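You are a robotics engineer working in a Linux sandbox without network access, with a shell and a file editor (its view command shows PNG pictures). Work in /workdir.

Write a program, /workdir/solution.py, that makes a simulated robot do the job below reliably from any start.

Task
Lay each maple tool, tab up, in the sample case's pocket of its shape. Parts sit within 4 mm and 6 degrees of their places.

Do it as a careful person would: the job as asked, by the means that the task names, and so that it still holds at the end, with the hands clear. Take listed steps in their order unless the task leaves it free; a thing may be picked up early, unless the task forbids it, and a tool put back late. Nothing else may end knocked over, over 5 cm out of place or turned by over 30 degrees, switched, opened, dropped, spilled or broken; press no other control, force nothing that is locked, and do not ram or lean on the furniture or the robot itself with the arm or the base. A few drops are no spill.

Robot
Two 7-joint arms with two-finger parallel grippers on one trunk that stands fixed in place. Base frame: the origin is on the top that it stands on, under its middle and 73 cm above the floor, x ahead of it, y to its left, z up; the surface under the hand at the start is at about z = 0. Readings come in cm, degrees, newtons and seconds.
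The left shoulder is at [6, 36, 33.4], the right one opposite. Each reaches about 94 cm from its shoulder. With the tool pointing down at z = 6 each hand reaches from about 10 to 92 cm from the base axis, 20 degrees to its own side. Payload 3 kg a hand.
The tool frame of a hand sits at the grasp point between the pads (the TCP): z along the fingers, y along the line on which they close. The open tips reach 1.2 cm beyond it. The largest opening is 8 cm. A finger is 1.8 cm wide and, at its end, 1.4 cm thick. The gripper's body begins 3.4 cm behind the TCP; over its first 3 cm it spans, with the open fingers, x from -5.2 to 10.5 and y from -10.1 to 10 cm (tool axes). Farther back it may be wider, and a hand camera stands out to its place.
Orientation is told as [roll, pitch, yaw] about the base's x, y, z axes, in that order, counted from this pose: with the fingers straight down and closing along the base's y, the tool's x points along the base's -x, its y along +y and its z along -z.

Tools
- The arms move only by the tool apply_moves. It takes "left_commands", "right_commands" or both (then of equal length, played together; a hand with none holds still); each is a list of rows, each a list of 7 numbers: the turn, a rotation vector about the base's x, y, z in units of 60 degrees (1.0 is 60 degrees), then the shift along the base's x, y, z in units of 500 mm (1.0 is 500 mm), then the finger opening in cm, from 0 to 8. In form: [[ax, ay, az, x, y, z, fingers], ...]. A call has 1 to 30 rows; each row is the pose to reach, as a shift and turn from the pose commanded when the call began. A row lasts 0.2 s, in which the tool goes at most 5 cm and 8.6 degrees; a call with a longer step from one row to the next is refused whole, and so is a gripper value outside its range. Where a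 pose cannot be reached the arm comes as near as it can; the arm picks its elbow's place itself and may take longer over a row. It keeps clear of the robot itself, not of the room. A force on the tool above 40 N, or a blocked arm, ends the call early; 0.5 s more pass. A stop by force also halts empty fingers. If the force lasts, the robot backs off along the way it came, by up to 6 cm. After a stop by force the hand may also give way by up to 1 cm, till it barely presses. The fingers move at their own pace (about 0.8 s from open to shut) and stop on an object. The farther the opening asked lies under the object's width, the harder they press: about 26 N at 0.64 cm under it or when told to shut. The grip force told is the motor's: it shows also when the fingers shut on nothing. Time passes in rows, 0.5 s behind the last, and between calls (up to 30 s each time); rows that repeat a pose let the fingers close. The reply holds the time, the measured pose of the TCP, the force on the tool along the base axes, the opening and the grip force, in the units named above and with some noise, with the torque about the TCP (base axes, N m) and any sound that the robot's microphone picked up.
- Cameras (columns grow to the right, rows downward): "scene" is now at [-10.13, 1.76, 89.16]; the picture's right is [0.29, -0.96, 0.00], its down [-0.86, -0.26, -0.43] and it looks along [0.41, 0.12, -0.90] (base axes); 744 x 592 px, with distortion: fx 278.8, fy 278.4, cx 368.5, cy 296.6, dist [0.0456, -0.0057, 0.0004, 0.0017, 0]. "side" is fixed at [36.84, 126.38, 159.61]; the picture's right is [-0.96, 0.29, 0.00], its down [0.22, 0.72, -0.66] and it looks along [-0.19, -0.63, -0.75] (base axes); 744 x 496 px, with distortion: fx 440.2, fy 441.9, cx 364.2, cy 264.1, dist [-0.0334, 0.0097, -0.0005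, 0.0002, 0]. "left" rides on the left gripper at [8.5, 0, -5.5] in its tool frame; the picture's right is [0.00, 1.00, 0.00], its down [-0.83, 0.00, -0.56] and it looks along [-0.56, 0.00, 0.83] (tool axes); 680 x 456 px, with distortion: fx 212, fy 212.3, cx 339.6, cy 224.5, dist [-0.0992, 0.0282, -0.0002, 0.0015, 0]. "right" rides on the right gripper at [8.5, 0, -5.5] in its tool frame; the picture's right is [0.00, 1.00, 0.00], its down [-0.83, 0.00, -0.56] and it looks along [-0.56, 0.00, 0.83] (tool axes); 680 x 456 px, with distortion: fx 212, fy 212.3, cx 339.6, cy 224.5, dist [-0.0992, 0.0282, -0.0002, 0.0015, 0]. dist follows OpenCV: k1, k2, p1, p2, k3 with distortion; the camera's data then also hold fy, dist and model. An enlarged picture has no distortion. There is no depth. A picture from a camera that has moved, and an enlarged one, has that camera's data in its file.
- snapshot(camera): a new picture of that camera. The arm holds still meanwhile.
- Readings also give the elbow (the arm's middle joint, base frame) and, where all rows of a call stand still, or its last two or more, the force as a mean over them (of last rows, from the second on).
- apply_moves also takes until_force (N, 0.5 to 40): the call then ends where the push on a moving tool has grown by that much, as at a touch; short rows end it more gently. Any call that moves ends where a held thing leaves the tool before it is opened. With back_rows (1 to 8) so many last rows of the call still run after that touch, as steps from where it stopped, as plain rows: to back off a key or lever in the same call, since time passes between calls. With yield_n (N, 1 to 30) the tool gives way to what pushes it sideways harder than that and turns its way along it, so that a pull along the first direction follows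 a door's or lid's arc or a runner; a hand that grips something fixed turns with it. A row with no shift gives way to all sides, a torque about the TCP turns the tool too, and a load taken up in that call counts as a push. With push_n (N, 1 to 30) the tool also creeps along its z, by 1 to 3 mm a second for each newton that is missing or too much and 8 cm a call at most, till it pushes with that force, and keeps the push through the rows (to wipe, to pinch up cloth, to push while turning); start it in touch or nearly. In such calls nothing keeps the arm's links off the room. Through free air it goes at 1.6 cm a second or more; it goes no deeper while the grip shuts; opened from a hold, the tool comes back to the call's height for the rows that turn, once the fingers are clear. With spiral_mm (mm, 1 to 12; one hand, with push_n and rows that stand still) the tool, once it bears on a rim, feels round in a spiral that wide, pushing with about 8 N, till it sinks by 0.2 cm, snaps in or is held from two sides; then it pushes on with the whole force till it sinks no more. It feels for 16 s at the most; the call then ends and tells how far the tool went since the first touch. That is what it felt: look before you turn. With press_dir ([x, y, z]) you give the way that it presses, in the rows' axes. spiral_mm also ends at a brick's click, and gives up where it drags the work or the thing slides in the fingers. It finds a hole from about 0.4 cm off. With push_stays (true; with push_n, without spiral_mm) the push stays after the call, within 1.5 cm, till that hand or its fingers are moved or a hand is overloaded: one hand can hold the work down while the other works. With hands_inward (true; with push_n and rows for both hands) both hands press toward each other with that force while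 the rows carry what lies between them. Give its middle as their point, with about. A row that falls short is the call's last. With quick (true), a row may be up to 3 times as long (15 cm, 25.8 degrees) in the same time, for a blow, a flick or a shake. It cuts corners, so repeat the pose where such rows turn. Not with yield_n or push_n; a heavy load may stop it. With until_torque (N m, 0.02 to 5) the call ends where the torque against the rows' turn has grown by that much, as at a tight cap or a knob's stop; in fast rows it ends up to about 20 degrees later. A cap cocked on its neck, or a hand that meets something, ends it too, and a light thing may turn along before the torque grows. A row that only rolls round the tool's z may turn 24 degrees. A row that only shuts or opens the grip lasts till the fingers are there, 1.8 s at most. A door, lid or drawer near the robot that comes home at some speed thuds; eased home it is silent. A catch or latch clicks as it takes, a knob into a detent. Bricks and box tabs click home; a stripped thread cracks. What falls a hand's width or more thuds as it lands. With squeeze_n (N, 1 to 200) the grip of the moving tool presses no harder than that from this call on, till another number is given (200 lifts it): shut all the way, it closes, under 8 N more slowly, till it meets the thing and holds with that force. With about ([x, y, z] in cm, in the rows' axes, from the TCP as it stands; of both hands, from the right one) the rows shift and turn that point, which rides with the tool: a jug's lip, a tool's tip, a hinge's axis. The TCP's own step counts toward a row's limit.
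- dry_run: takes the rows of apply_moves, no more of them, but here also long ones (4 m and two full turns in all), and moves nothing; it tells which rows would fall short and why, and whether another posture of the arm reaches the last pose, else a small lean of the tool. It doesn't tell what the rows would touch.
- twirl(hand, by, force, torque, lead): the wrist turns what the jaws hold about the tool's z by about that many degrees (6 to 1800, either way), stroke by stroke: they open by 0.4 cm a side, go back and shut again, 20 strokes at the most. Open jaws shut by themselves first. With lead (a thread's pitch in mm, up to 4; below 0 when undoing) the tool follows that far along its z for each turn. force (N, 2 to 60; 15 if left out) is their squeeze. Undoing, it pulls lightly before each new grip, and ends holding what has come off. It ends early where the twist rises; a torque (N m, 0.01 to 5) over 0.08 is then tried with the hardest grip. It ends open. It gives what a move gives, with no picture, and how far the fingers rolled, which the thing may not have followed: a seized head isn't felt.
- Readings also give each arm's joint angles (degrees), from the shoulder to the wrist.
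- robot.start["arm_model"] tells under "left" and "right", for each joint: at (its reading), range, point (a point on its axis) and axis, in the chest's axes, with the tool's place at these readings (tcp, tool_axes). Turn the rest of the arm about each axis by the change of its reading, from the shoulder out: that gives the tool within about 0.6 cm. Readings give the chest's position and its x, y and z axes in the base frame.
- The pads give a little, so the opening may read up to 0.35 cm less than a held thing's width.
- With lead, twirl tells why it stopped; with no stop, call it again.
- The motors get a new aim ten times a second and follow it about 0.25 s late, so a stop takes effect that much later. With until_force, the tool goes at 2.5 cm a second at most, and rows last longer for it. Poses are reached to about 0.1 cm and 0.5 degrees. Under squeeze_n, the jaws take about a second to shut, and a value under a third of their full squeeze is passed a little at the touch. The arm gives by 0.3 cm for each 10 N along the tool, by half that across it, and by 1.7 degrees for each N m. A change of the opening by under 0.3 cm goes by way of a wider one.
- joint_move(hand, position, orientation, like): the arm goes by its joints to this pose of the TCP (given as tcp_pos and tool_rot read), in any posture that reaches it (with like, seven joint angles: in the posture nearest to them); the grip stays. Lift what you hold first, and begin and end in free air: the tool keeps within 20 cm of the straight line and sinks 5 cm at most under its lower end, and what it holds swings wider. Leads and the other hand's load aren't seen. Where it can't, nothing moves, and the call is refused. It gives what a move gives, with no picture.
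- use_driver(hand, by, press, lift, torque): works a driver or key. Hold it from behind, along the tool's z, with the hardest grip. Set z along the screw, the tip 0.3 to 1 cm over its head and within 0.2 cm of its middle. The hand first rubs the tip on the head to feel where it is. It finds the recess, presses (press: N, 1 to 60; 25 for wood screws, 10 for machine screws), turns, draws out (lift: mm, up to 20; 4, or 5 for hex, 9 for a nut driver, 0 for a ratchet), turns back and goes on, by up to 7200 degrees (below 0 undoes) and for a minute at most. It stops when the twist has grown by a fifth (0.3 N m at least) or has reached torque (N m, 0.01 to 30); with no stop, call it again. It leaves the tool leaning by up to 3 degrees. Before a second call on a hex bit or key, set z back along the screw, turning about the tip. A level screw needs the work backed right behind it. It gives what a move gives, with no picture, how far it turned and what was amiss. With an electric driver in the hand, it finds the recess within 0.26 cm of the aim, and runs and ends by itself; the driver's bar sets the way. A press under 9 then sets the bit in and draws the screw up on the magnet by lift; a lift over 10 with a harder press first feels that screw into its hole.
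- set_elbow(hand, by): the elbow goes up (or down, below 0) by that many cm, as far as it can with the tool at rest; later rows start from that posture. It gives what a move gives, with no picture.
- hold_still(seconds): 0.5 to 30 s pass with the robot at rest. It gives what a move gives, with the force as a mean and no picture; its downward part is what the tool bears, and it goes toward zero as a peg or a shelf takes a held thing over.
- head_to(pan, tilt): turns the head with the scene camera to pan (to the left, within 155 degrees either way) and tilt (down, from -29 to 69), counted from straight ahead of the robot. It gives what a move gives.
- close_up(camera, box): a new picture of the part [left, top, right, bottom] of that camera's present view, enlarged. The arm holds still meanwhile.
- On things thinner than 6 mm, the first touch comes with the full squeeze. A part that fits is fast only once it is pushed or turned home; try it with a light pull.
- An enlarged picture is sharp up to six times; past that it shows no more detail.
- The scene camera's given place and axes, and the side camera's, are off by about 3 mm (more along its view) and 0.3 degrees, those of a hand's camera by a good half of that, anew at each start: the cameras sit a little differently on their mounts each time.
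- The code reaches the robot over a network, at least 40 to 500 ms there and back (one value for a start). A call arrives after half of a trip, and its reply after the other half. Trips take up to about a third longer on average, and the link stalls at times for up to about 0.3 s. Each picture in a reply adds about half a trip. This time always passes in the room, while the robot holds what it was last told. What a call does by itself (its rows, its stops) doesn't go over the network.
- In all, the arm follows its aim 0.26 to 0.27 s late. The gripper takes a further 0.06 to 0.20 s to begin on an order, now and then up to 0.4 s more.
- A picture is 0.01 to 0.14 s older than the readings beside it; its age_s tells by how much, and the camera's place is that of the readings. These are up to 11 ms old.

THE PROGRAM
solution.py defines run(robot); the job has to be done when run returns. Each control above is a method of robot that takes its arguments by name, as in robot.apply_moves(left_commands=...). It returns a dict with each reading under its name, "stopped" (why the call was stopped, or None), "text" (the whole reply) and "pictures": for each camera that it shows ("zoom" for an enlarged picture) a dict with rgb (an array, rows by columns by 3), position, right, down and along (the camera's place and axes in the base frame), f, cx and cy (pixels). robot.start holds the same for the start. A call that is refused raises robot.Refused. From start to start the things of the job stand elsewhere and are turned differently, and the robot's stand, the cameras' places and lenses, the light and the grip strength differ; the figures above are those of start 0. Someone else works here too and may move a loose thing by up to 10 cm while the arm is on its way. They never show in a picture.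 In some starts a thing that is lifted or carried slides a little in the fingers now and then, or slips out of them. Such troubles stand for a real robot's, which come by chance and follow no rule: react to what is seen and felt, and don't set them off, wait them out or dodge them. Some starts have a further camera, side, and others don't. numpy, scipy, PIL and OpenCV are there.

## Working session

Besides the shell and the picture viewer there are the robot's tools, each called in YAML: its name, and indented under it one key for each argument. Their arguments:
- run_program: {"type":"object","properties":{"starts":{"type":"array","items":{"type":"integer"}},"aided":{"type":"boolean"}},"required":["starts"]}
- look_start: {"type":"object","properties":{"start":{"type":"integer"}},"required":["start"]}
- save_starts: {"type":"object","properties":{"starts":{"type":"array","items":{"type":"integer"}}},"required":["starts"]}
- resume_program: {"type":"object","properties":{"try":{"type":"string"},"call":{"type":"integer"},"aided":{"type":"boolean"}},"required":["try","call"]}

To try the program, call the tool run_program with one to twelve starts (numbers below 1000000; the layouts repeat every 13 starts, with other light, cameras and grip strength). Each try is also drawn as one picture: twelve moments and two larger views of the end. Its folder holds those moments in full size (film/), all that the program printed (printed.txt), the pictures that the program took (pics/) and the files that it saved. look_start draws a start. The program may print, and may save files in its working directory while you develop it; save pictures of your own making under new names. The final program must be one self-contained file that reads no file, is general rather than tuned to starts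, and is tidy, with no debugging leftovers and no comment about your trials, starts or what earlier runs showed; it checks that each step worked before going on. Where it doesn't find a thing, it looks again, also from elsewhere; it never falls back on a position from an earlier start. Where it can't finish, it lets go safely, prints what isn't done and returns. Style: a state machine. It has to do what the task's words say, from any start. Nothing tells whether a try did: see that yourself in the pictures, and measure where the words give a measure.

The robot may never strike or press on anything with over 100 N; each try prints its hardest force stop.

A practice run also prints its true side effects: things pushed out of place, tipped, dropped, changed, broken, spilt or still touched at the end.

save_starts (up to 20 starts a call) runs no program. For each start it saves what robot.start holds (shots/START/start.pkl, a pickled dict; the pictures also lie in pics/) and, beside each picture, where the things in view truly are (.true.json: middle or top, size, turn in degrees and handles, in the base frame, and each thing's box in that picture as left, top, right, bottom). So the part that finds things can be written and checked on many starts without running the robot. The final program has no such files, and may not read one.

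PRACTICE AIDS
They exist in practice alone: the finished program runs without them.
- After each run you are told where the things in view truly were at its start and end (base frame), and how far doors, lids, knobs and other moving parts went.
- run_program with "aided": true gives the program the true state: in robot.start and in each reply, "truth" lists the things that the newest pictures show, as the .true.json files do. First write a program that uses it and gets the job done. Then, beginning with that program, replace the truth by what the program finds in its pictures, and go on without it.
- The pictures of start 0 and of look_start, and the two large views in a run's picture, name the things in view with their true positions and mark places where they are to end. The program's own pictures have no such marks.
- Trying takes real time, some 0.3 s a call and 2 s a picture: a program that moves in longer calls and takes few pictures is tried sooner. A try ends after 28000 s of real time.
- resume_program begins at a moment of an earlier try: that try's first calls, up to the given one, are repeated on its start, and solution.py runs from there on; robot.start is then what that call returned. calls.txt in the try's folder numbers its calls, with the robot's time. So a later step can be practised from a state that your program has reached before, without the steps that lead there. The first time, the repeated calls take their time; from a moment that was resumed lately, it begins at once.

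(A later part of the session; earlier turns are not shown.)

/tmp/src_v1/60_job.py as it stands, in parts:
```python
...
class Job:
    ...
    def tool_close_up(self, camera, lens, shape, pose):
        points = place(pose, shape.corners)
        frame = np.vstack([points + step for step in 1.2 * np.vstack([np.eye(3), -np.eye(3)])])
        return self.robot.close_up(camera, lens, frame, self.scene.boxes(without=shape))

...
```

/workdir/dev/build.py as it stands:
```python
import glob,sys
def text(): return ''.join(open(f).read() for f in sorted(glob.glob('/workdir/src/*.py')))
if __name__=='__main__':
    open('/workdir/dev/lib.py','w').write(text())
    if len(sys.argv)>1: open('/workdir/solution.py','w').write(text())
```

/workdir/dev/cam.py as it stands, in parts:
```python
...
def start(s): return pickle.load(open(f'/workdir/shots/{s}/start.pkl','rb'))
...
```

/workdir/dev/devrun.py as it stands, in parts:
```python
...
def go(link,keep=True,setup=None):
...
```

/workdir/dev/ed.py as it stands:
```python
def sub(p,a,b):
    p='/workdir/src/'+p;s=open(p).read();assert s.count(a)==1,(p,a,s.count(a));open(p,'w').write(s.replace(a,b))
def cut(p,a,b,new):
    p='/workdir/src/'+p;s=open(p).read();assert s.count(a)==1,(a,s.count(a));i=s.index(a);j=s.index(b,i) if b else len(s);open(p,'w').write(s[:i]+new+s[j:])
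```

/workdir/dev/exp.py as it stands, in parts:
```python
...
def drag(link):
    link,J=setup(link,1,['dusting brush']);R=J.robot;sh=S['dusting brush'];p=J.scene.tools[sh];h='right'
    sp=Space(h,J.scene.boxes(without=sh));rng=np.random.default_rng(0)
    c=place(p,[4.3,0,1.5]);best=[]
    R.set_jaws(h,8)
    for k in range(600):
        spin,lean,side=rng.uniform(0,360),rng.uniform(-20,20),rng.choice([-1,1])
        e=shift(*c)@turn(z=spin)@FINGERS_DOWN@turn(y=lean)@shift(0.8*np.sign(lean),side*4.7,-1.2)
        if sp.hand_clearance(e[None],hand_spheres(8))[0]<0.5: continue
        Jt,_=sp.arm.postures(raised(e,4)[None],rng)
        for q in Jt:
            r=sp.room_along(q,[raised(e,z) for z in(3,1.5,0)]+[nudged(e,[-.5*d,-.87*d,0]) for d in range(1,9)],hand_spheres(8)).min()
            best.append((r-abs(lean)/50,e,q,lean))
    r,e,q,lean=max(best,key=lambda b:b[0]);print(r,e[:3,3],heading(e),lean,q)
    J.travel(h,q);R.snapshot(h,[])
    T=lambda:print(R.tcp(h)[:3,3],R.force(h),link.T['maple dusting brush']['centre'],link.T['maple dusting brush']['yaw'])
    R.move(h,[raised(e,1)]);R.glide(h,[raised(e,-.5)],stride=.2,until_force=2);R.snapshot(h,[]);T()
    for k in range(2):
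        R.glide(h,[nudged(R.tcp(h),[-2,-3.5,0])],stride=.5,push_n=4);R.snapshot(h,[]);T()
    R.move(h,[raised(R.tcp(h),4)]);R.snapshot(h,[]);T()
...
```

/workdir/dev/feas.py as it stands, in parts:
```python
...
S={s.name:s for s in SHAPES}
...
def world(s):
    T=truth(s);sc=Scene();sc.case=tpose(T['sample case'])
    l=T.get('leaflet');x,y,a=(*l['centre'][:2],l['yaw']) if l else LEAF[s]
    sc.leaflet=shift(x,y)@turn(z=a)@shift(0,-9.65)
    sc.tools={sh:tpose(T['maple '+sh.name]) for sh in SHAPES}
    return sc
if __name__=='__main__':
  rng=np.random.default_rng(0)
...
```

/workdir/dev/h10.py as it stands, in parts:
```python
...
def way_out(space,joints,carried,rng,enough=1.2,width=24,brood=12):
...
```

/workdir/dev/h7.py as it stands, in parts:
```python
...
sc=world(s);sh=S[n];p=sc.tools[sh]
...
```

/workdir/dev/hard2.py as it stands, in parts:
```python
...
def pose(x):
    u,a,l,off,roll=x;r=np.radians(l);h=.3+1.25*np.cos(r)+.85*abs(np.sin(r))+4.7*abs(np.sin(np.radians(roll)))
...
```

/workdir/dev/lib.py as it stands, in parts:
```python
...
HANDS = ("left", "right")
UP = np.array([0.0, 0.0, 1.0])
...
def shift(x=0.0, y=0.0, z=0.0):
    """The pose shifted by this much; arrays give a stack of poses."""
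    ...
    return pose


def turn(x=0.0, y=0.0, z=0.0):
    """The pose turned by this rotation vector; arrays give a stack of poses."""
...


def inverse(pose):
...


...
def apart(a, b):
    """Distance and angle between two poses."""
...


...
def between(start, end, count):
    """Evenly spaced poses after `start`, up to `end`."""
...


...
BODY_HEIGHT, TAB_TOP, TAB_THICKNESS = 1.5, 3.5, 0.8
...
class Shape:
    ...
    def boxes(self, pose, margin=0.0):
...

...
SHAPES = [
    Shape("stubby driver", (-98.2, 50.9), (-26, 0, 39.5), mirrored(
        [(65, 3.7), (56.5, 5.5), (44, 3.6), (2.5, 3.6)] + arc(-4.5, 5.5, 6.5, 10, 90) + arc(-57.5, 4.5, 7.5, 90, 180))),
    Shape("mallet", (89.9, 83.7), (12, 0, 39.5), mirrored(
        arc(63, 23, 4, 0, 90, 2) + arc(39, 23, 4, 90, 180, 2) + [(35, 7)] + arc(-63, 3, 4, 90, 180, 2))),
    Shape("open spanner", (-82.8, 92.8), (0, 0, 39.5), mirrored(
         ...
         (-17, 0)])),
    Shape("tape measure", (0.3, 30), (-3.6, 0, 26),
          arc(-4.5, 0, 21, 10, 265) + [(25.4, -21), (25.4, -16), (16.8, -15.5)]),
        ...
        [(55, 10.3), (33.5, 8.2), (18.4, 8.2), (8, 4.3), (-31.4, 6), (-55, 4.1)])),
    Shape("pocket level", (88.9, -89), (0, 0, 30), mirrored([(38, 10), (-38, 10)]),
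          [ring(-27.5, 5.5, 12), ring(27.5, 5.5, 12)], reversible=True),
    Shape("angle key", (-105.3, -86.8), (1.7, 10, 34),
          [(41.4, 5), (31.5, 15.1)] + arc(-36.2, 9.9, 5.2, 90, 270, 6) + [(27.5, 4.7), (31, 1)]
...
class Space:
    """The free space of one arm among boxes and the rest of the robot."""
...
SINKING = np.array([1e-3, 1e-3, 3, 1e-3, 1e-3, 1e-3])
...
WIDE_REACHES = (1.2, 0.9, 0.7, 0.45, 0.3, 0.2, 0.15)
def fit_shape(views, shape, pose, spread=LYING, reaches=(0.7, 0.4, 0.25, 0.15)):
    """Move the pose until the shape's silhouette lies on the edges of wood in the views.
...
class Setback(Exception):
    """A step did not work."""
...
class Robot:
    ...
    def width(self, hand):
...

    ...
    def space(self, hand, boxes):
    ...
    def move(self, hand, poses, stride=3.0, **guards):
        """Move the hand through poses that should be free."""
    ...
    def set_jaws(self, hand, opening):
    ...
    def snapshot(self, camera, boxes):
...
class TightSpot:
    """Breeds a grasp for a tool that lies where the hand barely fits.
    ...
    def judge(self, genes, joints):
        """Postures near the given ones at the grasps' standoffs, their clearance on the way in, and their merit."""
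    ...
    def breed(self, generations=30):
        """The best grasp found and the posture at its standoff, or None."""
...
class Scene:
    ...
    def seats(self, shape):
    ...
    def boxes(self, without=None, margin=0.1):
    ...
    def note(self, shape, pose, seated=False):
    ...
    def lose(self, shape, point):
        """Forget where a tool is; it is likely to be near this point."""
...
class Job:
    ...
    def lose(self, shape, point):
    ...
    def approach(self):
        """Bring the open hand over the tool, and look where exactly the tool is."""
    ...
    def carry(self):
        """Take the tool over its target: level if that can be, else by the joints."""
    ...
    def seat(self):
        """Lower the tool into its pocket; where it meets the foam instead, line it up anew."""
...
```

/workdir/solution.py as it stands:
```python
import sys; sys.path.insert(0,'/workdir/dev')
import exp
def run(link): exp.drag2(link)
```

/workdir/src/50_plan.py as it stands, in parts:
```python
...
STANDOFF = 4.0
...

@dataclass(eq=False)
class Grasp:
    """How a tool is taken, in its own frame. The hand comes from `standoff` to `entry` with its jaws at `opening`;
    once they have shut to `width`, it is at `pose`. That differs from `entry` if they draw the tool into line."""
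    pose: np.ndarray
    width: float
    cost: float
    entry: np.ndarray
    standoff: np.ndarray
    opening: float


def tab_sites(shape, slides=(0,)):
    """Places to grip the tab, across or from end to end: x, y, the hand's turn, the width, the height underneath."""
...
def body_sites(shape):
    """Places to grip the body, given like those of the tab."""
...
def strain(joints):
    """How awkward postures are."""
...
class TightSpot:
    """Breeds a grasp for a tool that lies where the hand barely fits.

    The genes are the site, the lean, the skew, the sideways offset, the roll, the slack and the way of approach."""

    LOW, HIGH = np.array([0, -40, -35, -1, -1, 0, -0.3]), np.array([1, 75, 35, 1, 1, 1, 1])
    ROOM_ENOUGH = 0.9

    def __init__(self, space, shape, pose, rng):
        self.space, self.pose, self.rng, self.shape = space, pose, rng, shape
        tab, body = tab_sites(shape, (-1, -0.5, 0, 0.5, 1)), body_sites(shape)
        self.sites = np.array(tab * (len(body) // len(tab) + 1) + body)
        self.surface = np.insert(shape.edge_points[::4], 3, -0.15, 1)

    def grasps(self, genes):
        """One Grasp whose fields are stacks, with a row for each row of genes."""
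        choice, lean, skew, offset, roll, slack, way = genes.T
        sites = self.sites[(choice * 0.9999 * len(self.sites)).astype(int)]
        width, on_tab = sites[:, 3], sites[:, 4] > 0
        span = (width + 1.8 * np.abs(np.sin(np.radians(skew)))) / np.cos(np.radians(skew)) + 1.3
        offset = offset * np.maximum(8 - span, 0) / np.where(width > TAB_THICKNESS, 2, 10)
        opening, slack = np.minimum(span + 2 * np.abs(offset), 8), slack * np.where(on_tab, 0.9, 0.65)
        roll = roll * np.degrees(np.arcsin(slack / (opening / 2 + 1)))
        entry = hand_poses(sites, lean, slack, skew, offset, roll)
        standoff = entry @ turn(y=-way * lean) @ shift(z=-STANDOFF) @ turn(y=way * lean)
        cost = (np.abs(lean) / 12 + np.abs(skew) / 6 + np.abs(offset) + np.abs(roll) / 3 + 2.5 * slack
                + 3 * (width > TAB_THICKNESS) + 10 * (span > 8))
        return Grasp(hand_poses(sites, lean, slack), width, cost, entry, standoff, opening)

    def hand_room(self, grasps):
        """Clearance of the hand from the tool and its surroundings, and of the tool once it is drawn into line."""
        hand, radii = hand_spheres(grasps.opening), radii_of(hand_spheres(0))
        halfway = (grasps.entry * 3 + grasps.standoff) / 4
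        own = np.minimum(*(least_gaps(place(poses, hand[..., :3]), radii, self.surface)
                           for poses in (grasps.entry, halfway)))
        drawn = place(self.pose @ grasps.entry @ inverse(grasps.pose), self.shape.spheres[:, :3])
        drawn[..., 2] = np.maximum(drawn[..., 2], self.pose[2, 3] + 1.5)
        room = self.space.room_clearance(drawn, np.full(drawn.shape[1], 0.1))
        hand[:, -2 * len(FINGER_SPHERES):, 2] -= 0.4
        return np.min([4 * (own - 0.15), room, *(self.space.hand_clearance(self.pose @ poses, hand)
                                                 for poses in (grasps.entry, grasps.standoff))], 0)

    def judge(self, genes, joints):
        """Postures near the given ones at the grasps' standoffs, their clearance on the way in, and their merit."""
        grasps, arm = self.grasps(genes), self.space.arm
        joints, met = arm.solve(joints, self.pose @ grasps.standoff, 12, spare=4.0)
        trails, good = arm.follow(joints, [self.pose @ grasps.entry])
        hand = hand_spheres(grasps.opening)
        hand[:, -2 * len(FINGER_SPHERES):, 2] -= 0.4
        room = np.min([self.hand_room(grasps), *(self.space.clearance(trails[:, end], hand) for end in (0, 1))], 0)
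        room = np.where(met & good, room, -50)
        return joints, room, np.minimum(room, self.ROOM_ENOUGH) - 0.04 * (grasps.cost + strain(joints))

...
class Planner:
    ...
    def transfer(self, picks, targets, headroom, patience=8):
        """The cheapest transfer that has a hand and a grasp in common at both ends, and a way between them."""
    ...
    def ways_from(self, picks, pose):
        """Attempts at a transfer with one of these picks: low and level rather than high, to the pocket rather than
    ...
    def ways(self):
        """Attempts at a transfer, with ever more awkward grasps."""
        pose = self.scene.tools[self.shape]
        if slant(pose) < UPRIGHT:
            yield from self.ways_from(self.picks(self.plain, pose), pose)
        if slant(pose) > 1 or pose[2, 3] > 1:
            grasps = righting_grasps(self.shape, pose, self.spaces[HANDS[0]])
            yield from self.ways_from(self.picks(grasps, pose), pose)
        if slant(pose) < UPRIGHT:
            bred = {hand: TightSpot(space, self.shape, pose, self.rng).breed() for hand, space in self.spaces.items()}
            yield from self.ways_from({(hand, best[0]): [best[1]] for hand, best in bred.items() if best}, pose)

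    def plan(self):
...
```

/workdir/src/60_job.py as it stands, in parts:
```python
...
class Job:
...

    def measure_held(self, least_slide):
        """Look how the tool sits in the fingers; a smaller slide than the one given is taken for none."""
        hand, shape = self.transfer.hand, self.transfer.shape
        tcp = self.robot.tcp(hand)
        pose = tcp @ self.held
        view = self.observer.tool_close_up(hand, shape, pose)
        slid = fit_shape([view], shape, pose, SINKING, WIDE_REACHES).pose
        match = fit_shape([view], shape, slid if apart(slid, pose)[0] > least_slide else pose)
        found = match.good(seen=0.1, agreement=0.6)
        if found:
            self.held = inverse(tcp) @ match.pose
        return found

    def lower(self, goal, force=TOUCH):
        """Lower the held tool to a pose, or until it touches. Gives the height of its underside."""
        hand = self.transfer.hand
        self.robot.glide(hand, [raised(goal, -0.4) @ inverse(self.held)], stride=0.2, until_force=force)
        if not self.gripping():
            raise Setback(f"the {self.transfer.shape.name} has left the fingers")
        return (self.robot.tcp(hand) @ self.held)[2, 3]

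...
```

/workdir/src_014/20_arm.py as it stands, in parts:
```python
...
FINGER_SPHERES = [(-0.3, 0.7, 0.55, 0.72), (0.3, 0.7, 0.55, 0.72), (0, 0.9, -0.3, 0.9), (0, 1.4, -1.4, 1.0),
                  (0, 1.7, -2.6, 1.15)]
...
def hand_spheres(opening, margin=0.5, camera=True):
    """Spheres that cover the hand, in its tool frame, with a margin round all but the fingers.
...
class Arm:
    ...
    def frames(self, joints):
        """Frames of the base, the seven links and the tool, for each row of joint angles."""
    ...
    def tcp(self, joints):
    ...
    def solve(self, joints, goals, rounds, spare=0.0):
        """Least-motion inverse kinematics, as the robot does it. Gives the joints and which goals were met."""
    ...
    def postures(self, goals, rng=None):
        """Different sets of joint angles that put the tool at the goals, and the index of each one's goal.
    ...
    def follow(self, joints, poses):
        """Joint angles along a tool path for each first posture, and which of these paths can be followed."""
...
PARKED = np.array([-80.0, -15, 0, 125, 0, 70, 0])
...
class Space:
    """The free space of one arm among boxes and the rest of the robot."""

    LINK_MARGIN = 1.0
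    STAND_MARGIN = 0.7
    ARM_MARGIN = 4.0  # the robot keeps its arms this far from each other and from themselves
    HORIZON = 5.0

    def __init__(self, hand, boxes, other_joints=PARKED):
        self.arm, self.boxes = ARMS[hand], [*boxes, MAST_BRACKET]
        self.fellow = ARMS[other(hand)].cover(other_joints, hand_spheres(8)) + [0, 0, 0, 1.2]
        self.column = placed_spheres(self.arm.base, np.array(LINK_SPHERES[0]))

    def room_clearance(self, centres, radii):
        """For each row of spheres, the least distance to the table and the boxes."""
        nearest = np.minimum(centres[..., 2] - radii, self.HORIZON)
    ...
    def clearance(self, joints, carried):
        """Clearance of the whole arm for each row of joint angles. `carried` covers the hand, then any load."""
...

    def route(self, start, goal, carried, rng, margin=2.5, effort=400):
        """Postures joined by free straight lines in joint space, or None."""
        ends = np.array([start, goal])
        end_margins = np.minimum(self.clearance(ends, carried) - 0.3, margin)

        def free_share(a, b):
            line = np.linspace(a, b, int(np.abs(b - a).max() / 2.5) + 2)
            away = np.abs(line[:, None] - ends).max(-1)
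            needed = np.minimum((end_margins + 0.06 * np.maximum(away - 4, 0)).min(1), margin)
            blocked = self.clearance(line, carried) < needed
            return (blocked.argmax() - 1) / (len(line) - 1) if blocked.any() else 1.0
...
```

```bash
cd /workdir/dev && cat > h11.py <<'E'
exec(open('h7.py').read().split("def prof")[0])
TightSpot.LOW=np.array([0,-40,-60,-1,-1,0,-1]);TightSpot.HIGH=np.array([1,75,60,1,1,1,1.5])
def polish(T,genes,J,rng,n=60):
    span=np.r_[0,(T.HIGH-T.LOW)[1:]];x=np.r_[genes,J];sc_=np.r_[span*.05,np.full(7,5.)]
    X=x+rng.normal(size=(200,14))*sc_
    for it in range(n):
        X[:,:7]=np.clip(X[:,:7],T.LOW,T.HIGH)
        Jn,room,_=T.judge(X[:,:7],X[:,7:]);X[:,7:]=Jn;o=np.argsort(-room)[:25];E=X[o];best=X[o[0]],room[o[0]]
        X=np.vstack([E[:3],E[rng.integers(0,8,197)]+(E[rng.integers(0,25,197)]-E[rng.integers(0,25,197)])*rng.uniform(.3,1.3,(197,1))+rng.normal(size=(197,14))*sc_*.05])
    return best
Space.LINK_MARGIN=float(sys.argv[1]);lib.STANDOFF=2.
for seed in range(10):
    rng=np.random.default_rng(seed)
    if seed>=5: TightSpot.LOW[2]=20
    sp=Space(h,sc.boxes(without=sh));T=TightSpot(sp,sh,p,rng);g,J,room,ge=T.breed();t0=time.time()
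    x,r=polish(T,ge,J,rng)
    print(round(room,2),round(r,2),T.sites[int(ge[0]*.9999*len(T.sites))][[0,2]],x[1:7].round(1),x[7:].round(),round(time.time()-t0),flush=True)
E
export OMP_NUM_THREADS=1 OPENBLAS_NUM_THREADS=1; python h11.py 1.0 > r1.txt 2>&1 & python h11.py 0.6 > r2.txt 2>&1; wait; cat r1.txt; echo; cat r2.txt
```

```text
-0.58 -0.45 [  3.7 180. ] [-14.2 -23.8   0.5  -0.2   1.    0.5] [-55.  44.  53. 133. -43.  32. -70.] 4
-0.51 -0.44 [  3.7 180. ] [-15.2 -29.6  -0.4   1.    1.    0.1] [-36.  32.  36. 141. -13.   6. -89.] 4
-0.46 -0.38 [  4.3 180. ] [-12.1 -26.6   0.    0.5   1.   -0.4] [-57.  46.  52. 134. -59.  24. -58.] 4
-0.58 -0.44 [  3.7 180. ] [-15.1 -29.4  -0.4   1.    1.    0.1] [-53.  42.  47. 136. -55.  15. -59.] 4
-0.48 -0.39 [  4.3 180. ] [-12.3 -27.2  -0.1   0.6   1.   -0.2] [-43.  35.  40. 138. -36.  13. -73.] 4
-0.23 -0.0 [  4.9 180. ] [-8.  50.9  0.2  0.8  1.  -1. ] [ -72.   88.   78.  123.  -85.   78. -127.] 4
-0.23 0.02 [  4.3 180. ] [-10.1  51.4   1.    1.    1.   -0.7] [ -71.   86.   77.  122.  -81.   77. -129.] 4
-0.36 0.0 [  4.9 180. ] [-8.  50.9  0.2  0.8  1.  -1. ] [ 108.  -91. -101.  123.  -86.   80. -127.] 4
-0.09 0.0 [  4.9 180. ] [-8.  50.9  0.2  0.8  1.  -1. ] [ -73.   95.   80.  123.  -89.   84. -126.] 4
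-0.63 -0.17 [  3.7 180. ] [-18.9  37.   -0.5   1.    1.    1. ] [ -71.   95.   80.  119.  -78.   84. -116.] 4

-0.43 -0.16 [4.3 0. ] [ 11.1 -24.4   0.2   0.1   1.    0.7] [-54.  45.  53. 131. -49.  33. 115.] 5
-0.31 -0.18 [3.7 0. ] [ 13.6 -24.5   0.2   0.2   1.    0.9] [-57.  49.  56. 130. -50.  36. 115.] 5
-0.24 -0.19 [4.3 0. ] [ 11.3 -24.6   0.1   0.3   0.5   0.8] [ 127.  -46. -128.  131.  -49.   33.  115.] 5
-0.29 0.05 [  4.9 180. ] [-8.  50.9  0.5  0.7  1.  -1. ] [ 110.  -85. -103.  123.  -83.   77. -126.] 4
-0.44 -0.25 [  4.3 180. ] [-11.6 -22.7   1.   -1.    1.    0.6] [-60.  52.  60. 130. -52.  46. -64.] 4
-0.02 0.04 [  4.9 180. ] [-7.9 51.   0.5  0.7  1.  -1. ] [ -72.   91.   79.  123.  -87.   81. -126.] 4
-0.08 0.02 [  4.3 180. ] [-10.   51.5   1.    1.    1.   -0.7] [ -70.   81.   75.  123.  -78.   73. -129.] 4
-0.45 -0.03 [  2.6 180. ] [-22.5  29.5  -0.6   1.    1.    0.3] [ 110.  -95. -101.  118.  -75.   82. -110.] 4
-0.07 0.04 [  4.9 180. ] [-8.  50.9  0.5  0.7  1.  -1. ] [ -70.   83.   76.  123.  -82.   75. -126.] 4
-0.45 -0.05 [  3.7 180. ] [-18.3  36.2  -0.6   1.    1.    0.7] [ -71.   95.   80.  119.  -79.   83. -115.] 4
```

```bash
cd /workdir/dev && cat ed.py && cat > e1.py <<'E'
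from ed import *
P='50_plan.py'
sub(P,"np.array([0, -40, -35, -1, -1, 0, -0.3]), np.array([1, 75, 35, 1, 1, 1, 1])\n    ROOM_ENOUGH = 0.9",
 "np.array([0, -40, -55, -1, -1, 0, -0.5]), np.array([1, 75, 55, 1, 1, 1, 1])\n    ROOM_ENOUGH, ROOM_NEEDED = 0.9, -0.2  # beyond the usual margins")
sub(P,"return np.min([4 * (own - 0.15), room, *(","return np.min([4 * (own - 0.15), 4 * room, *(")
cut(P,"    def judge(self, genes, joints):","@dataclass\nclass Transfer:",'''    def judge(self, stock):
        """The clearance on the way in and the merit for rows of genes and joint angles, which are put right."""
        grasps, arm = self.grasps(stock[:, :7]), self.space.arm
        stock[:, 7:], met = arm.solve(stock[:, 7:], self.pose @ grasps.standoff, 12, spare=4.0)
        trails, good = arm.follow(stock[:, 7:], [self.pose @ grasps.entry])
        hand = hand_spheres(grasps.opening)
        hand[:, -2 * len(FINGER_SPHERES):, 2] -= 0.4
        room = np.min([self.hand_room(grasps), *(self.space.clearance(trails[:, end], hand) for end in (0, 1))], 0)
        room = np.where(met & good, room, -50)
        burden = grasps.cost + strain(stock[:, 7:])
        return room, np.minimum(room, self.ROOM_ENOUGH) + 3 * np.minimum(room, 0) - 0.04 * burden

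    def founders(self):
        """Rows of genes and joint angles drawn at random, the best first."""
        genes = self.rng.uniform(self.LOW, self.HIGH, (6000, 7))
        room = np.concatenate([self.hand_room(self.grasps(part)) for part in np.array_split(genes, 12)])
        genes = genes[np.argsort(-np.minimum(room, 0) - 0.5 * self.rng.random(len(room)))[:250]]
        joints, owners = self.space.arm.postures(self.pose @ self.grasps(genes).standoff, self.rng)
        stock = np.c_[genes[owners], joints]
        if len(stock):
            stock = stock[np.argsort(-self.judge(stock)[1])]
            stock = stock[np.sort(np.unique(np.c_[stock[:, 0], np.round(stock[:, 7:] / 80)], axis=0, return_index=True)[1])]
        return stock

    def breed(self):
        """The best grasp found and the posture at its standoff, or None. Ever fewer and larger flocks evolve apart."""
        rng, flocks = self.rng, self.founders()[:, None]
        if not len(flocks):
            return None
        spread = np.r_[0, (self.HIGH - self.LOW)[1:] / 10, np.full(7, 10)]
        for count in np.repeat([40, 20, 10, 5, 2], 12):
            elite, size = flocks[:count, :max(60 // count, 3)], 240 // count
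            a, b, c = (np.take_along_axis(elite, rng.integers(elite.shape[1], size=(len(elite), size, 1)), 1)
                       for _ in range(3))
            vigour = rng.random((len(elite), size, 1))
            young = a + (0.3 + vigour) * (b - c) + vigour ** 2 * count / 40 * spread * rng.normal(size=a.shape)
            young[:, 0] = elite[:, 0]
            stock = young.reshape(-1, 14)
            stock[:, :7] = np.clip(stock[:, :7], self.LOW, self.HIGH)
            merit = self.judge(stock)[1].reshape(-1, size)
            flocks = np.take_along_axis(young, np.argsort(-merit)[..., None], 1)[np.argsort(-merit.max(1))]
        best = flocks[0, :1]
        grasp = Grasp(*(values[0] for values in vars(self.grasps(best[:, :7])).values()))
        return (grasp, best[0, 7:]) if self.judge(best)[0] > self.ROOM_NEEDED else None


''')
A='20_arm.py'
sub(A,'''    def route(self, start, goal, carried, rng, margin=2.5, effort=400):
        """Postures joined by free straight lines in joint space, or None."""
''','''    def way_out(self, joints, carried, rng):
        """Postures that lead in small steps out of a tight spot, as far from everything as can be."""
        trails, least = joints[None, None], self.clearance(joints, carried)
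        for _ in range(40 if least[0] < self.TIGHT else 0):
            parents = rng.integers(len(trails), size=280)
            last, vigour = trails[parents, -1], rng.random((len(parents), 1))
            change = vigour * rng.normal(size=(len(parents), 13))
            goals = self.arm.frames(last)[:, 8] @ turn(*2 * change[:, :3].T)
            goals[:, :3, 3] += change[:, 3:6] / 2 + rng.permutation(vigour) * UP
            reached, met = self.arm.solve(last + 2 * change[:, 6:], goals, 6, spare=3.0)
            room = np.where(met, self.clearance(reached, carried), -self.HORIZON)
            least = np.minimum(least[parents], room)
            away = np.linalg.norm(goals[:, :3, 3] - self.arm.tcp(joints)[:3, 3], axis=1)
            best = np.argsort(-4 * least - room - 0.15 * away)[:24]
            trails, least = np.concatenate([trails[parents[best]], reached[best, None]], 1), least[best]
            if room[best[0]] > 3 * self.TIGHT:
                return [*trails[0, :-1:2], trails[0, -1]]
        return [joints]

    def route(self, start, goal, carried, rng):
        """Postures joined by free straight lines in joint space, or None."""
        first, last = (self.way_out(end, carried, rng) for end in (start, goal))
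        middle = self.open_route(first[-1], last[-1], carried, rng)
        return middle and first[:-1] + middle + last[-2::-1]

    def open_route(self, start, goal, carried, rng, margin=2.5, effort=400):
        """A route that keeps the margin, except near its ends; or None."""
''')
sub(A,"    HORIZON = 5.0\n","    TIGHT, HORIZON = 0.4, 5.0\n")
E
python e1.py && python build.py && cat > hard.py <<'E'
from feas import *
HARD=[(1,'dusting brush'),(1,'pocket level'),(9,'pocket level'),(9,'angle key'),(7,'clamp'),(1,'clamp'),(4,'stubby driver'),(7,'tape measure'),(8,'pocket level'),(12,'angle key')]
def one(s,n,h,seed):
    sc=world(s);sh=S[n]
    for o in SHAPES[:SHAPES.index(sh)]: sc.tools[o]=sc.seats(o)[0]
    rng=np.random.default_rng(seed);t0=time.time()
    sp=Space(h,sc.boxes(without=sh));T=TightSpot(sp,sh,sc.tools[sh],rng);T.ROOM_NEEDED=-9;j=T.judge;last=[]
    def judge(st): r=j(st);last[:]=[r[0][0],st[0].copy()];return r
    T.judge=judge;r=T.breed();t1=time.time()
    if r:
        g=r[0];rt=last[0]>-.3 and sp.route(PARKED,r[1],hand_spheres(g.opening),rng)
        print(s,n,h,'room',round(last[0],2),'cost',round(g.cost,1),'w',round(g.width,1),'at',g.pose[:2,3],last[1][1:7].round(1),r[1].round(),round(t1-t0,1),'route',rt and len(rt),round(time.time()-t1,1),flush=True)
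    else: print(s,n,h,None,round(t1-t0,1),flush=True)
if __name__=='__main__':
  if sys.argv[1]=='b':
    for seed in range(int(sys.argv[2]),12,2): one(1,'dusting brush','right',seed)
  else:
    for s,n in HARD[1+int(sys.argv[1])::2]:
      for h in HANDS: one(s,n,h,0)
E
export OMP_NUM_THREADS=1 OPENBLAS_NUM_THREADS=1; python hard.py b 0 > r1.txt 2>&1 & python hard.py b 1 > r2.txt 2>&1; wait; cat r1.txt r2.txt
```

```text
def sub(p,a,b):
    p='/workdir/src/'+p;s=open(p).read();assert s.count(a)==1,(p,a,s.count(a));open(p,'w').write(s.replace(a,b))
def cut(p,a,b,new):
    p='/workdir/src/'+p;s=open(p).read();assert s.count(a)==1,(a,s.count(a));i=s.index(a);j=s.index(b,i) if b else len(s);open(p,'w').write(s[:i]+new+s[j:])
1 dusting brush right room -0.33 cost 16.2 w 1.8 at [3.6 0. ] [-20.7  37.8  -0.4   1.    1.    0.2] [ -70.   94.   82.  117.  -75.   86. -118.] 7.2 route False 0.0
1 dusting brush right room -0.36 cost 9.8 w 2.0 at [4.5 0. ] [ 11.9 -25.    0.2   0.1   0.6   0.6] [-58.  45.  57. 131. -48.  35. 115.] 7.1 route False 0.0
1 dusting brush right room -0.27 cost 13.6 w 2.0 at [4.5 0. ] [-11.5 -23.3   0.9  -0.9   1.    0.4] [-75.  86.  79. 127. -80.  78. -52.] 7.3 route 11 1.4
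1 dusting brush right room -0.35 cost 10.0 w 2.0 at [4.5 0. ] [ 11.7 -25.1   0.3   0.    0.8   0.5] [ 123.  -45. -124.  132.  -48.   34.  115.] 7.3 route False 0.0
1 dusting brush right room -0.46 cost 10.0 w 2.1 at [5. 0.] [ 10.4 -22.5  -0.2   0.9   0.4   0.2] [ 120.  -49. -120.  129.  -52.   43.  115.] 7.2 route False 0.0
1 dusting brush right room -0.36 cost 9.8 w 2.0 at [4.5 0. ] [ 12.1 -24.8   0.2   0.2   0.5   0.6] [ 122.  -46. -122.  131.  -49.   37.  115.] 7.1 route False 0.0
1 dusting brush right room -0.31 cost 13.7 w 2.0 at [4.5 0. ] [-11.7 -22.9   1.   -1.    1.    0.5] [-72.  76.  75. 127. -72.  68. -54.] 7.1 route False 0.0
1 dusting brush right room -0.37 cost 9.9 w 2.0 at [4.5 0. ] [ 12.6 -24.2   0.1   0.4   0.5   0.7] [-60.  49.  59. 130. -50.  40. 115.] 7.0 route False 0.0
1 dusting brush right room -0.36 cost 8.9 w 2.0 at [4.4 0. ] [ 11.8 -25.4   0.2   0.9   0.1   0.5] [ 123.  -45. -124.  132.  -48.   34.  115.] 7.5 route False 0.0
1 dusting brush right room -0.34 cost 10.1 w 2.0 at [4.5 0. ] [ 11.8 -24.9   0.3   0.1   0.7   0.5] [-58.  46.  57. 131. -49.  36. 115.] 7.3 route False 0.0
1 dusting brush right room -0.35 cost 10.2 w 1.9 at [3.9 0. ] [ 13.5 -25.8   0.4  -0.    0.6   0.5] [-58.  46.  57. 132. -47.  33. 114.] 7.4 route False 0.0
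1 dusting brush right room -0.41 cost 9.2 w 1.9 at [3.9 0. ] [ 13.8 -26.    0.4  -0.4   0.    0.5] [ 122.  -46. -124.  132.  -47.   33.  114.] 7.2 route False 0.0
```

```bash
cd /workdir/dev && cat > e1.py <<'E'
from ed import *
P='50_plan.py'
sub(P,'''    The genes are the site, the lean, the skew, the sideways offset, the roll, the slack and the way of approach."""

    LOW, HIGH = np.array([0, -40, -55, -1, -1, 0, -0.5]), np.array([1, 75, 55, 1, 1, 1, 1])
''','''    The genes are the site, the lean, the skew, the sideways offset, the roll, the slack, and the way and length of
    the approach. A row of stock holds them, and then the arm's joint angles at the standoff."""

    LOW, HIGH = np.array([0, -40, -55, -1, -1, 0, -0.5, 2]), np.array([1, 75, 55, 1, 1, 1, 1, STANDOFF])
''')
sub(P,"slack, way = genes.T","slack, way, length = genes.T[:8]")
sub(P,"shift(z=-STANDOFF) @ turn(y=way * lean)","shift(z=-length) @ turn(y=way * lean)")
sub(P,"+ 3 * (width > TAB_THICKNESS) + 10 * (span > 8))","+ 3 * (width > TAB_THICKNESS) + 10 * (span > 8) + STANDOFF - length)")
cut(P,"    def judge(self, stock):","@dataclass\nclass Transfer:",'''    def judge(self, stock):
        """The clearance on the way in and the merit for rows of stock, whose joint angles are put right."""
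        grasps, arm, joints = self.grasps(stock), self.space.arm, stock[:, 8:]
        joints[:], met = arm.solve(joints, self.pose @ grasps.standoff, 12, spare=4.0)
        trails, good = arm.follow(joints, [self.pose @ grasps.entry])
        hand = hand_spheres(grasps.opening)
        hand[:, -2 * len(FINGER_SPHERES):, 2] -= 0.4
        room = np.min([self.hand_room(grasps), *(self.space.clearance(trails[:, end], hand) for end in (0, 1))], 0)
        room = np.where(met & good, room, -50)
        return room, np.minimum(room, self.ROOM_ENOUGH) + 3 * np.minimum(room, 0) - 0.04 * (grasps.cost + strain(joints))

    def founders(self):
        """Rows of stock drawn at random from where the hand alone fits best."""
        genes = self.rng.uniform(self.LOW, self.HIGH, (6000, 8))
        room = np.concatenate([self.hand_room(self.grasps(part)) for part in np.array_split(genes, 12)])
        genes = genes[np.argsort(-np.minimum(room, 0) - 0.5 * self.rng.random(len(room)))[:250]]
        joints, owners = self.space.arm.postures(self.pose @ self.grasps(genes).standoff, self.rng)
        return np.c_[genes[owners], joints]

    def ranked(self, flocks):
        """The flocks sorted by merit, within and among them; one that is much like a better one falls back."""
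        merit = self.judge(flocks.reshape(-1, 15))[1].reshape(len(flocks), -1)
        flocks = np.take_along_axis(flocks, np.argsort(-merit)[..., None], 1)[np.argsort(-merit.max(1))]
        traits = np.c_[self.grasps(flocks[:, 0]).entry[:, :3, :3].reshape(-1, 9) / 0.5, flocks[:, 0, 8:] / 120]
        betters = np.tril(np.abs(traits[:, None] - traits).max(-1) < 1, -1).sum(1)
        return flocks[np.argsort(betters, kind="stable")]

    def breed(self):
        """The best grasp found and the posture at its standoff, or None. Ever fewer and larger flocks evolve apart."""
        rng, flocks = self.rng, self.founders()[:, None]
        if not len(flocks):
            return None
        flocks, spread = self.ranked(flocks), np.r_[(self.HIGH - self.LOW) / 10, np.full(7, 10)]
        for count in np.repeat([40, 20, 10, 5, 3], 12):
            elite, size = flocks[:count, :max(60 // count, 3)], 240 // count
            a, b, c = (np.take_along_axis(elite, rng.integers(elite.shape[1], size=(len(elite), size, 1)), 1)
                       for _ in range(3))
            vigour = rng.random((len(elite), size, 1))
            young = a + (0.3 + vigour) * (b - c) + vigour ** 2 * count / 40 * spread * rng.normal(size=a.shape)
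            young[..., :8] = np.clip(young[..., :8], self.LOW, self.HIGH)
            young[:, 0] = elite[:, 0]
            flocks = self.ranked(young)
        best = flocks[0, :1]
        grasp = Grasp(*(values[0] for values in vars(self.grasps(best)).values()))
        return (grasp, best[0, 8:]) if self.judge(best)[0] > self.ROOM_NEEDED else None


''')
sub(P,'''        tab, body = tab_sites(shape, (-1, -0.5, 0, 0.5, 1)), body_sites(shape)
        self.sites = np.array(tab * (len(body) // len(tab) + 1) + body)
''','''        tab, body = tab_sites(shape, (-1, -0.5, 0, 0.5, 1)), body_sites(shape)
        self.sites = np.array(sorted(tab * (len(body) // len(tab) + 1) + body, key=lambda site: (site[4], site[2], site)))
''')
E
python e1.py && python build.py && sed -i 's/last\[1\]\[1:7\]/last[1][1:8]/' hard.py
export OMP_NUM_THREADS=1 OPENBLAS_NUM_THREADS=1; python hard.py b 0 > r1.txt 2>&1 & python hard.py b 1 > r2.txt 2>&1; wait; cat r1.txt r2.txt
```

```text
1 dusting brush right room -0.19 cost 16.3 w 2.1 at [5. 0.] [-8.  52.6  0.9  0.8  0.9 -0.4  3.9] [ -70.   78.   76.  123.  -77.   73. -129.] 9.1 route 13 1.7
1 dusting brush right room -0.32 cost 14.1 w 1.6 at [3. 0.] [ 19.5 -22.7   0.3   0.4   1.    0.6   2. ] [ 116.  -61. -117.  127.  -55.   46.  114.] 9.0 route False 0.0
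1 dusting brush right room -0.4 cost 10.2 w 2.1 at [5.1 0. ] [  9.8 -22.7   0.1   0.1   0.9  -0.    3.2] [-58.  47.  57. 130. -52.  37. 115.] 9.0 route False 0.0
1 dusting brush right room -0.41 cost 11.8 w 2.1 at [5.1 0. ] [  9.9 -21.3  -0.1   0.2   1.   -0.2   2.1] [-58.  50.  57. 129. -55.  40. 115.] 9.2 route False 0.0
1 dusting brush right room -0.19 cost 16.7 w 2.1 at [5. 0.] [-6.9 52.1  0.1  1.   0.9  0.3  3.6] [ -67.   66.   70.  126.  -69.   59. -132.] 9.0 route 12 1.0
1 dusting brush right room -0.38 cost 10.8 w 1.9 at [3.9 0. ] [ 13.7 -25.6   0.2   0.8   0.    0.7   2. ] [ 127.  -45. -129.  132.  -46.   29.  113.] 9.1 route False 0.0
1 dusting brush right room -0.52 cost 13.6 w 2.1 at [5.1 0. ] [-10.3 -25.6   0.1   0.9   0.7   1.    2.1] [-38.  33.  36. 138. -32.  13. -76.] 9.3 route False 0.0
1 dusting brush right room -0.44 cost 10.8 w 2.1 at [5. 0.] [ 10.3 -23.9   0.2  -0.4   0.5   0.2   2.8] [ 126.  -43. -128.  132.  -50.   30.  115.] 9.2 route False 0.0
1 dusting brush right room -0.37 cost 11.6 w 1.8 at [3.5 0. ] [ 16.5 -25.    0.4   0.2   0.9   0.8   4. ] [-62.  51.  61. 130. -49.  39. 114.] 8.9 route False 0.0
1 dusting brush right room -0.21 cost 16.8 w 2.1 at [5. 0.] [-8.5 50.   0.6  0.9  0.7  0.   2.3] [ -72.   90.   79.  123.  -86.   82. -125.] 9.1 route 11 1.0
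1 dusting brush right room -0.33 cost 12.1 w 1.9 at [4. 0.] [ 14.9 -23.4   0.1   0.5   0.6   0.8   2.3] [-60.  54.  59. 129. -53.  41. 115.] 9.3 route False 0.0
1 dusting brush right room -0.48 cost 12.3 w 1.8 at [3.4 0. ] [ 16.3 -25.8   0.7  -0.3   0.7   0.8   3.4] [-56.  45.  54. 133. -43.  28. 111.] 9.2 route False 0.0
```

```bash
cd /workdir/dev && cat > e1.py <<'E'
from ed import *
P='50_plan.py'
sub(P,"ROOM_ENOUGH, ROOM_NEEDED = 0.9, -0.2  # beyond the usual margins","ROOM_ENOUGH, ROOM_NEEDED, HOPELESS = 0.9, -0.35, -1.2  # beyond the usual margins")
sub(P,'''        """The best grasp found and the posture at its standoff, or None. Ever fewer and larger flocks evolve apart."""
        rng, flocks = self.rng, self.founders()[:, None]
        if not len(flocks):
            return None
''','''        """The best row of stock, if any, after ever fewer and larger flocks have evolved apart."""
        rng, flocks = self.rng, self.founders()[:, None]
        if not len(flocks):
            return flocks[:, 0]
''')
sub(P,'''        best = flocks[0, :1]
        grasp = Grasp(*(values[0] for values in vars(self.grasps(best)).values()))
        return (grasp, best[0, 8:]) if self.judge(best)[0] > self.ROOM_NEEDED else None
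''','''        return flocks[0, :1]

    def picks(self):
        """The roomiest grasp that can be bred, with the posture at its standoff; nothing if it is too tight."""
        room, best = -np.inf, None
        for _ in range(5):
            for row in self.breed():
                room, best = max((room, best), (self.judge(row[None])[0][0], row), key=lambda pair: pair[0])
            if not self.HOPELESS < room < 0:
                break
        if room < self.ROOM_NEEDED:
            return {}
        grasp = Grasp(*(values[0] for values in vars(self.grasps(best[None])).values()))
        return {(self.space.arm.hand, grasp): [best[8:]]}
''')
sub(P,'''            bred = {hand: TightSpot(space, self.shape, pose, self.rng).breed() for hand, space in self.spaces.items()}
            yield from self.ways_from({(hand, best[0]): [best[1]] for hand, best in bred.items() if best}, pose)
''','''            left, right = (TightSpot(space, self.shape, pose, self.rng).picks() for space in self.spaces.values())
            yield from self.ways_from({**left, **right}, pose)
''')
sub(P,'''once they have shut to `width`, it is at `pose`. That differs from `entry` if they draw the tool into line."""''',
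 '''once they have shut to `width`, it is at `pose`. That differs from `entry` if they draw the tool into line."""''')
J='60_job.py'
cut(J,"    def measure_held(self, least_slide):","    def lower(self",'''    def measure_held(self, guess):
        """Look how the tool sits in the fingers; `guess` gives poses to start from. Tells whether it was made out."""
        hand, shape = self.transfer.hand, self.transfer.shape
        tcp = self.robot.tcp(hand)
        view = self.observer.tool_close_up(hand, shape, tcp @ self.held)
        match = max((fit_shape([view], shape, pose) for pose in guess(view, tcp @ self.held)), key=lambda m: m.score)
        found = match.good(seen=0.1, agreement=0.6)
        if found:
            self.held = inverse(tcp) @ match.pose
        return found

''')
E
grep -n "measure_held" ../src/*.py
```

```text
../src/60_job.py:70:    def measure_held(self, least_slide):
../src/60_job.py:233:        self.measure_held(least_slide=np.inf)
../src/60_job.py:256:        self.measure_held(least_slide=0.27)
../src/60_job.py:259:            if not (self.gripping() and self.measure_held(least_slide=0 if retry else 0.27)):
```

```bash
cd /workdir/dev && python - <<'E'
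s=open('e1.py').read()
s=s[:s.index("J='60_job.py'")]+'''J='60_job.py'
cut(J,"    def measure_held(self, least_slide):","    def lower(self",\'\'\'    def measure_held(self, least_slide=np.inf, guesses=()):
        """Look how the tool sits in the fingers, as expected or at one of the guesses. Tells whether it was made out.

        A smaller slide than the one given is taken for none."""
        hand, shape = self.transfer.hand, self.transfer.shape
        tcp = self.robot.tcp(hand)
        pose = tcp @ self.held
        view = self.observer.tool_close_up(hand, shape, pose)
        slid = fit_shape([view], shape, pose, SINKING, WIDE_REACHES).pose
        starts = [slid if apart(slid, pose)[0] > least_slide else pose, *guesses]
        match = max((fit_shape([view], shape, start) for start in starts), key=lambda match: match.score)
        found = match.good(seen=0.1, agreement=0.6)
        if found:
            self.held = inverse(tcp) @ match.pose
        return found

    def take_hold(self, entry):
        """Shut the fingers, which stand at this pose, on the tool. Tells whether they hold it."""
        robot, hand, grasp = self.robot, self.transfer.hand, self.transfer.grasp
        robot.set_jaws(hand, 0)
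        self.held = inverse(robot.tcp(hand)) @ entry @ inverse(grasp.pose)
        stages = between(grasp.pose, grasp.entry, int(apart(grasp.pose, grasp.entry)[1] / 8))
        askew = [entry @ inverse(stage) for stage in stages]
        excess = (robot.width(hand) - grasp.width) / (0.35 + 0.1 * grasp.width)
        return excess > -1 and (self.measure_held(guesses=askew) and bool(askew) or excess < 1)

\'\'\')
cut(J,"        bumped = apart(robot.tcp(hand), entry)[0] > 0.45","    def carry(self):",\'\'\'        if apart(robot.tcp(hand), entry)[0] > 0.45 or not self.take_hold(entry):
            self.held = None
            robot.set_jaws(hand, grasp.opening)
            self.lose(shape, entry[:3, 3])
            robot.move(hand, [standoff], stride=1.2)
            raise Setback(f"the fingers did not get hold of the {shape.name}")
        del scene.tools[shape]
        robot.move(hand, [standoff], stride=1.2)
        if apart(inverse(self.held), grasp.pose)[1] < 8:
            return self.carry
        transfer.grasp = replace(grasp, pose=inverse(self.held), width=robot.width(hand))
        return self.take_back

\'\'\')
'''
open('e1.py','w').write(s)
E
python e1.py && python build.py && cat > exp.py <<'E'
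"""runs from a resumed moment"""
import devrun
from lib import *
def resumed(link,setup=None):
    link.start=dict(link.start);link.start['pictures']={h:link.snapshot(camera=h)['pictures'][h] for h in HANDS}
    def s(J,l):
        for h in HANDS: J.robot.jaws[h]=round(J.robot.width(h),1)
        if setup: setup(J,l)
    devrun.go(link,setup=s)
E
cd .. && cat > solution.py <<'E'
import sys; sys.path.insert(0,'/workdir/dev')
import exp
def run(link): exp.resumed(link)
E
cd dev; export OMP_NUM_THREADS=1 OPENBLAS_NUM_THREADS=1; time python feas.py 1
```

```text
1 stubby driver [ 11.6 -50.9] -120 right 7.2 11.0 [-45.   5.  -2. 168. -15.  57.  -3.] stage  [ 17.1 -65.4] 0.4
1 stubby driver [ 17.1 -65.4] -144 right 3.8 6.1 [-63.   2.  -1. 165.  -4.  23.  -6.]   [37.6 -0.2] 0.4
1 mallet [ 4.6 20.1] -108 right 1.7 4.3 [ 82.  26.   4. 131. -64.   7.  75.] stage JOINTS [ 15.7 -64.9] 8.2
1 mallet [ 15.7 -64.9] -17 right 5.5 7.1 [-82.   9.   6. 153.  20.  46.  14.]   [ 40.9 -19. ] 0.4
1 open spanner [ 21.9 -36.6] 150 right 4.2 6.8 [-16.   6.   2. 165.  14.  58.   3.] stage  [ 11.5 -64.4] 0.3
1 open spanner [ 11.5 -64.4] 28 right 6.3 7.4 [-72.  13.  -3. 148.  -9.  59.  -5.]   [41.8 -1.7] 1.0
1 tape measure [18.7 29.6] 45 left 7.2 11.3 [ 37.   5.  -1. 167.  -8.  58.  -2.]   [ 35.5 -10. ] 0.4
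1 dusting brush [ 52.8 -25.3] -55 right 11.4 14.6 [-56.  48.  54. 131. -50.  33. 115.] stage JOINTS [ 40.2 -40.8] 63.6
1 dusting brush [ 40.2 -40.8] 56 right 2.5 4.6 [-22.   5.   6. 161.  83.  28.  29.]   [ 30.3 -20.5] 0.9
1 pocket level [59.  -4.4] -92 left 10.8 12.1 [-10.  59.  41.  94.  28.  53.  58.] stage  [31.9 44.9] 19.2
1 pocket level [31.9 44.9] 143 left 2.5 4.3 [ -2.   3.  -8. 163. -33.  41. -17.]   [ 23.6 -18.9] 0.9
real	1m41.058s
user	1m36.551s
sys	0m4.435s
```

resume_program:
  try: "015_start14"
  call: 559
  aided: true

```text
start 14: the program ran to its end; ended at 1095 s after 18 calls; force stops 0; side effects: none; picture: runs/019_start14/film.png
truly, at the start (base frame, cm): maple open spanner middle [21.9, -36.5, 1.8], turned 150.0 degrees; maple mallet middle [4.6, 20.1, 1.8], turned -108.0 degrees; maple stubby driver middle [11.6, -50.9, 1.8], turned -120.0 degrees; maple tape measure middle [18.6, 29.6, 1.8], turned 45.0 degrees; maple pliers middle [35.6, -40.7, 1.8], turned -93.0 degrees; maple ring spanner middle [19.5, 16.9, 1.8], turned -31.0 degrees; maple plumb bob middle [35.0, 33.4, 1.8], turned 85.0 degrees; maple dusting brush middle [52.8, -25.3, 1.8], turned -55.0 degrees; maple magnifier middle [36.8, -59.6, 1.8], turned -59.0 degrees; maple clamp middle [14.2, -3.1, 1.8], turned 96.0 degrees; maple try square middle [41.9, 14.9, 1.8], turned -79.0 degrees; maple angle key middle [24.1, -51.1, 1.8], turned -122.0 degrees; maple pocket level middle [59.0, -4.3, 1.8], turned -92.0 degrees; sample case lid middle [51.9, -10.0, 18.5], turned to 102.0 degrees (shut 0.0, open 102.0); sample case middle [32.5, -10.0, 3.2], turned -90.0 degrees; sample case latch middle [18.0, -10.0, 3.7], turned to 125.0 degrees (shut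 0.0, open 125.0)
truly, at the end (base frame, cm): maple open spanner middle [41.8, -1.7, 6.4], turned -90.0 degrees; maple mallet middle [40.9, -19.1, 6.4], turned -91.0 degrees; maple stubby driver middle [37.6, -0.3, 6.4], turned -90.0 degrees; maple tape measure middle [35.6, -10.0, 6.4], turned -90.0 degrees; maple pliers middle [38.7, -35.2, 1.8], turned -81.0 degrees; maple ring spanner middle [33.7, -0.1, 6.4], turned -90.0 degrees; maple plumb bob middle [31.1, -9.7, 6.4], turned -90.0 degrees; maple dusting brush middle [52.8, -25.3, 1.8], turned -55.0 degrees; maple magnifier middle [28.6, 0.9, 6.4], turned -91.0 degrees; maple clamp middle [26.6, -10.5, 6.4], turned -90.0 degrees; maple try square middle [25.6, -20.9, 6.4], turned -90.0 degrees; maple angle key middle [23.8, 0.5, 6.4], turned -90.0 degrees; maple pocket level middle [23.7, -18.7, 6.4], turned -90.0 degrees
truly, parts that move: sample case lid turns from 0 (shut) to 102 (open) degrees: 102 at the start, 102 to 102 on the way, 102 at the end; sample case latch turns from 0 (shut) to 125 (open) degrees: 125 at the start, 125 to 125 on the way, 125 at the end
The sample case was not found.
Not in the case: stubby driver, mallet, open spanner, ring spanner, pliers, tape measure, magnifier, plumb bob, clamp, dusting brush, pocket level, angle key, try square.
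```

```bash
cd /workdir/dev && python - <<'E'
s=open('exp.py').read()
s=s.replace("        if setup:","""        l.snapshot(camera='scene');t=l.T['sample case'];J.scene.case=shift(*t['centre'][:2])@turn(z=t['yaw'])
        for sh in SHAPES:
            t=l.T.get('maple '+sh.name);seat=J.scene.seats(sh)[0]
            if t and abs(t['centre'][2]-6.4)<.15 and np.linalg.norm(seat[:2,3]-t['centre'][:2])<.5: J.scene.note(sh,seat,True)
        if setup:""")
open('exp.py','w').write(s)
E
```

```text
(no output)
```

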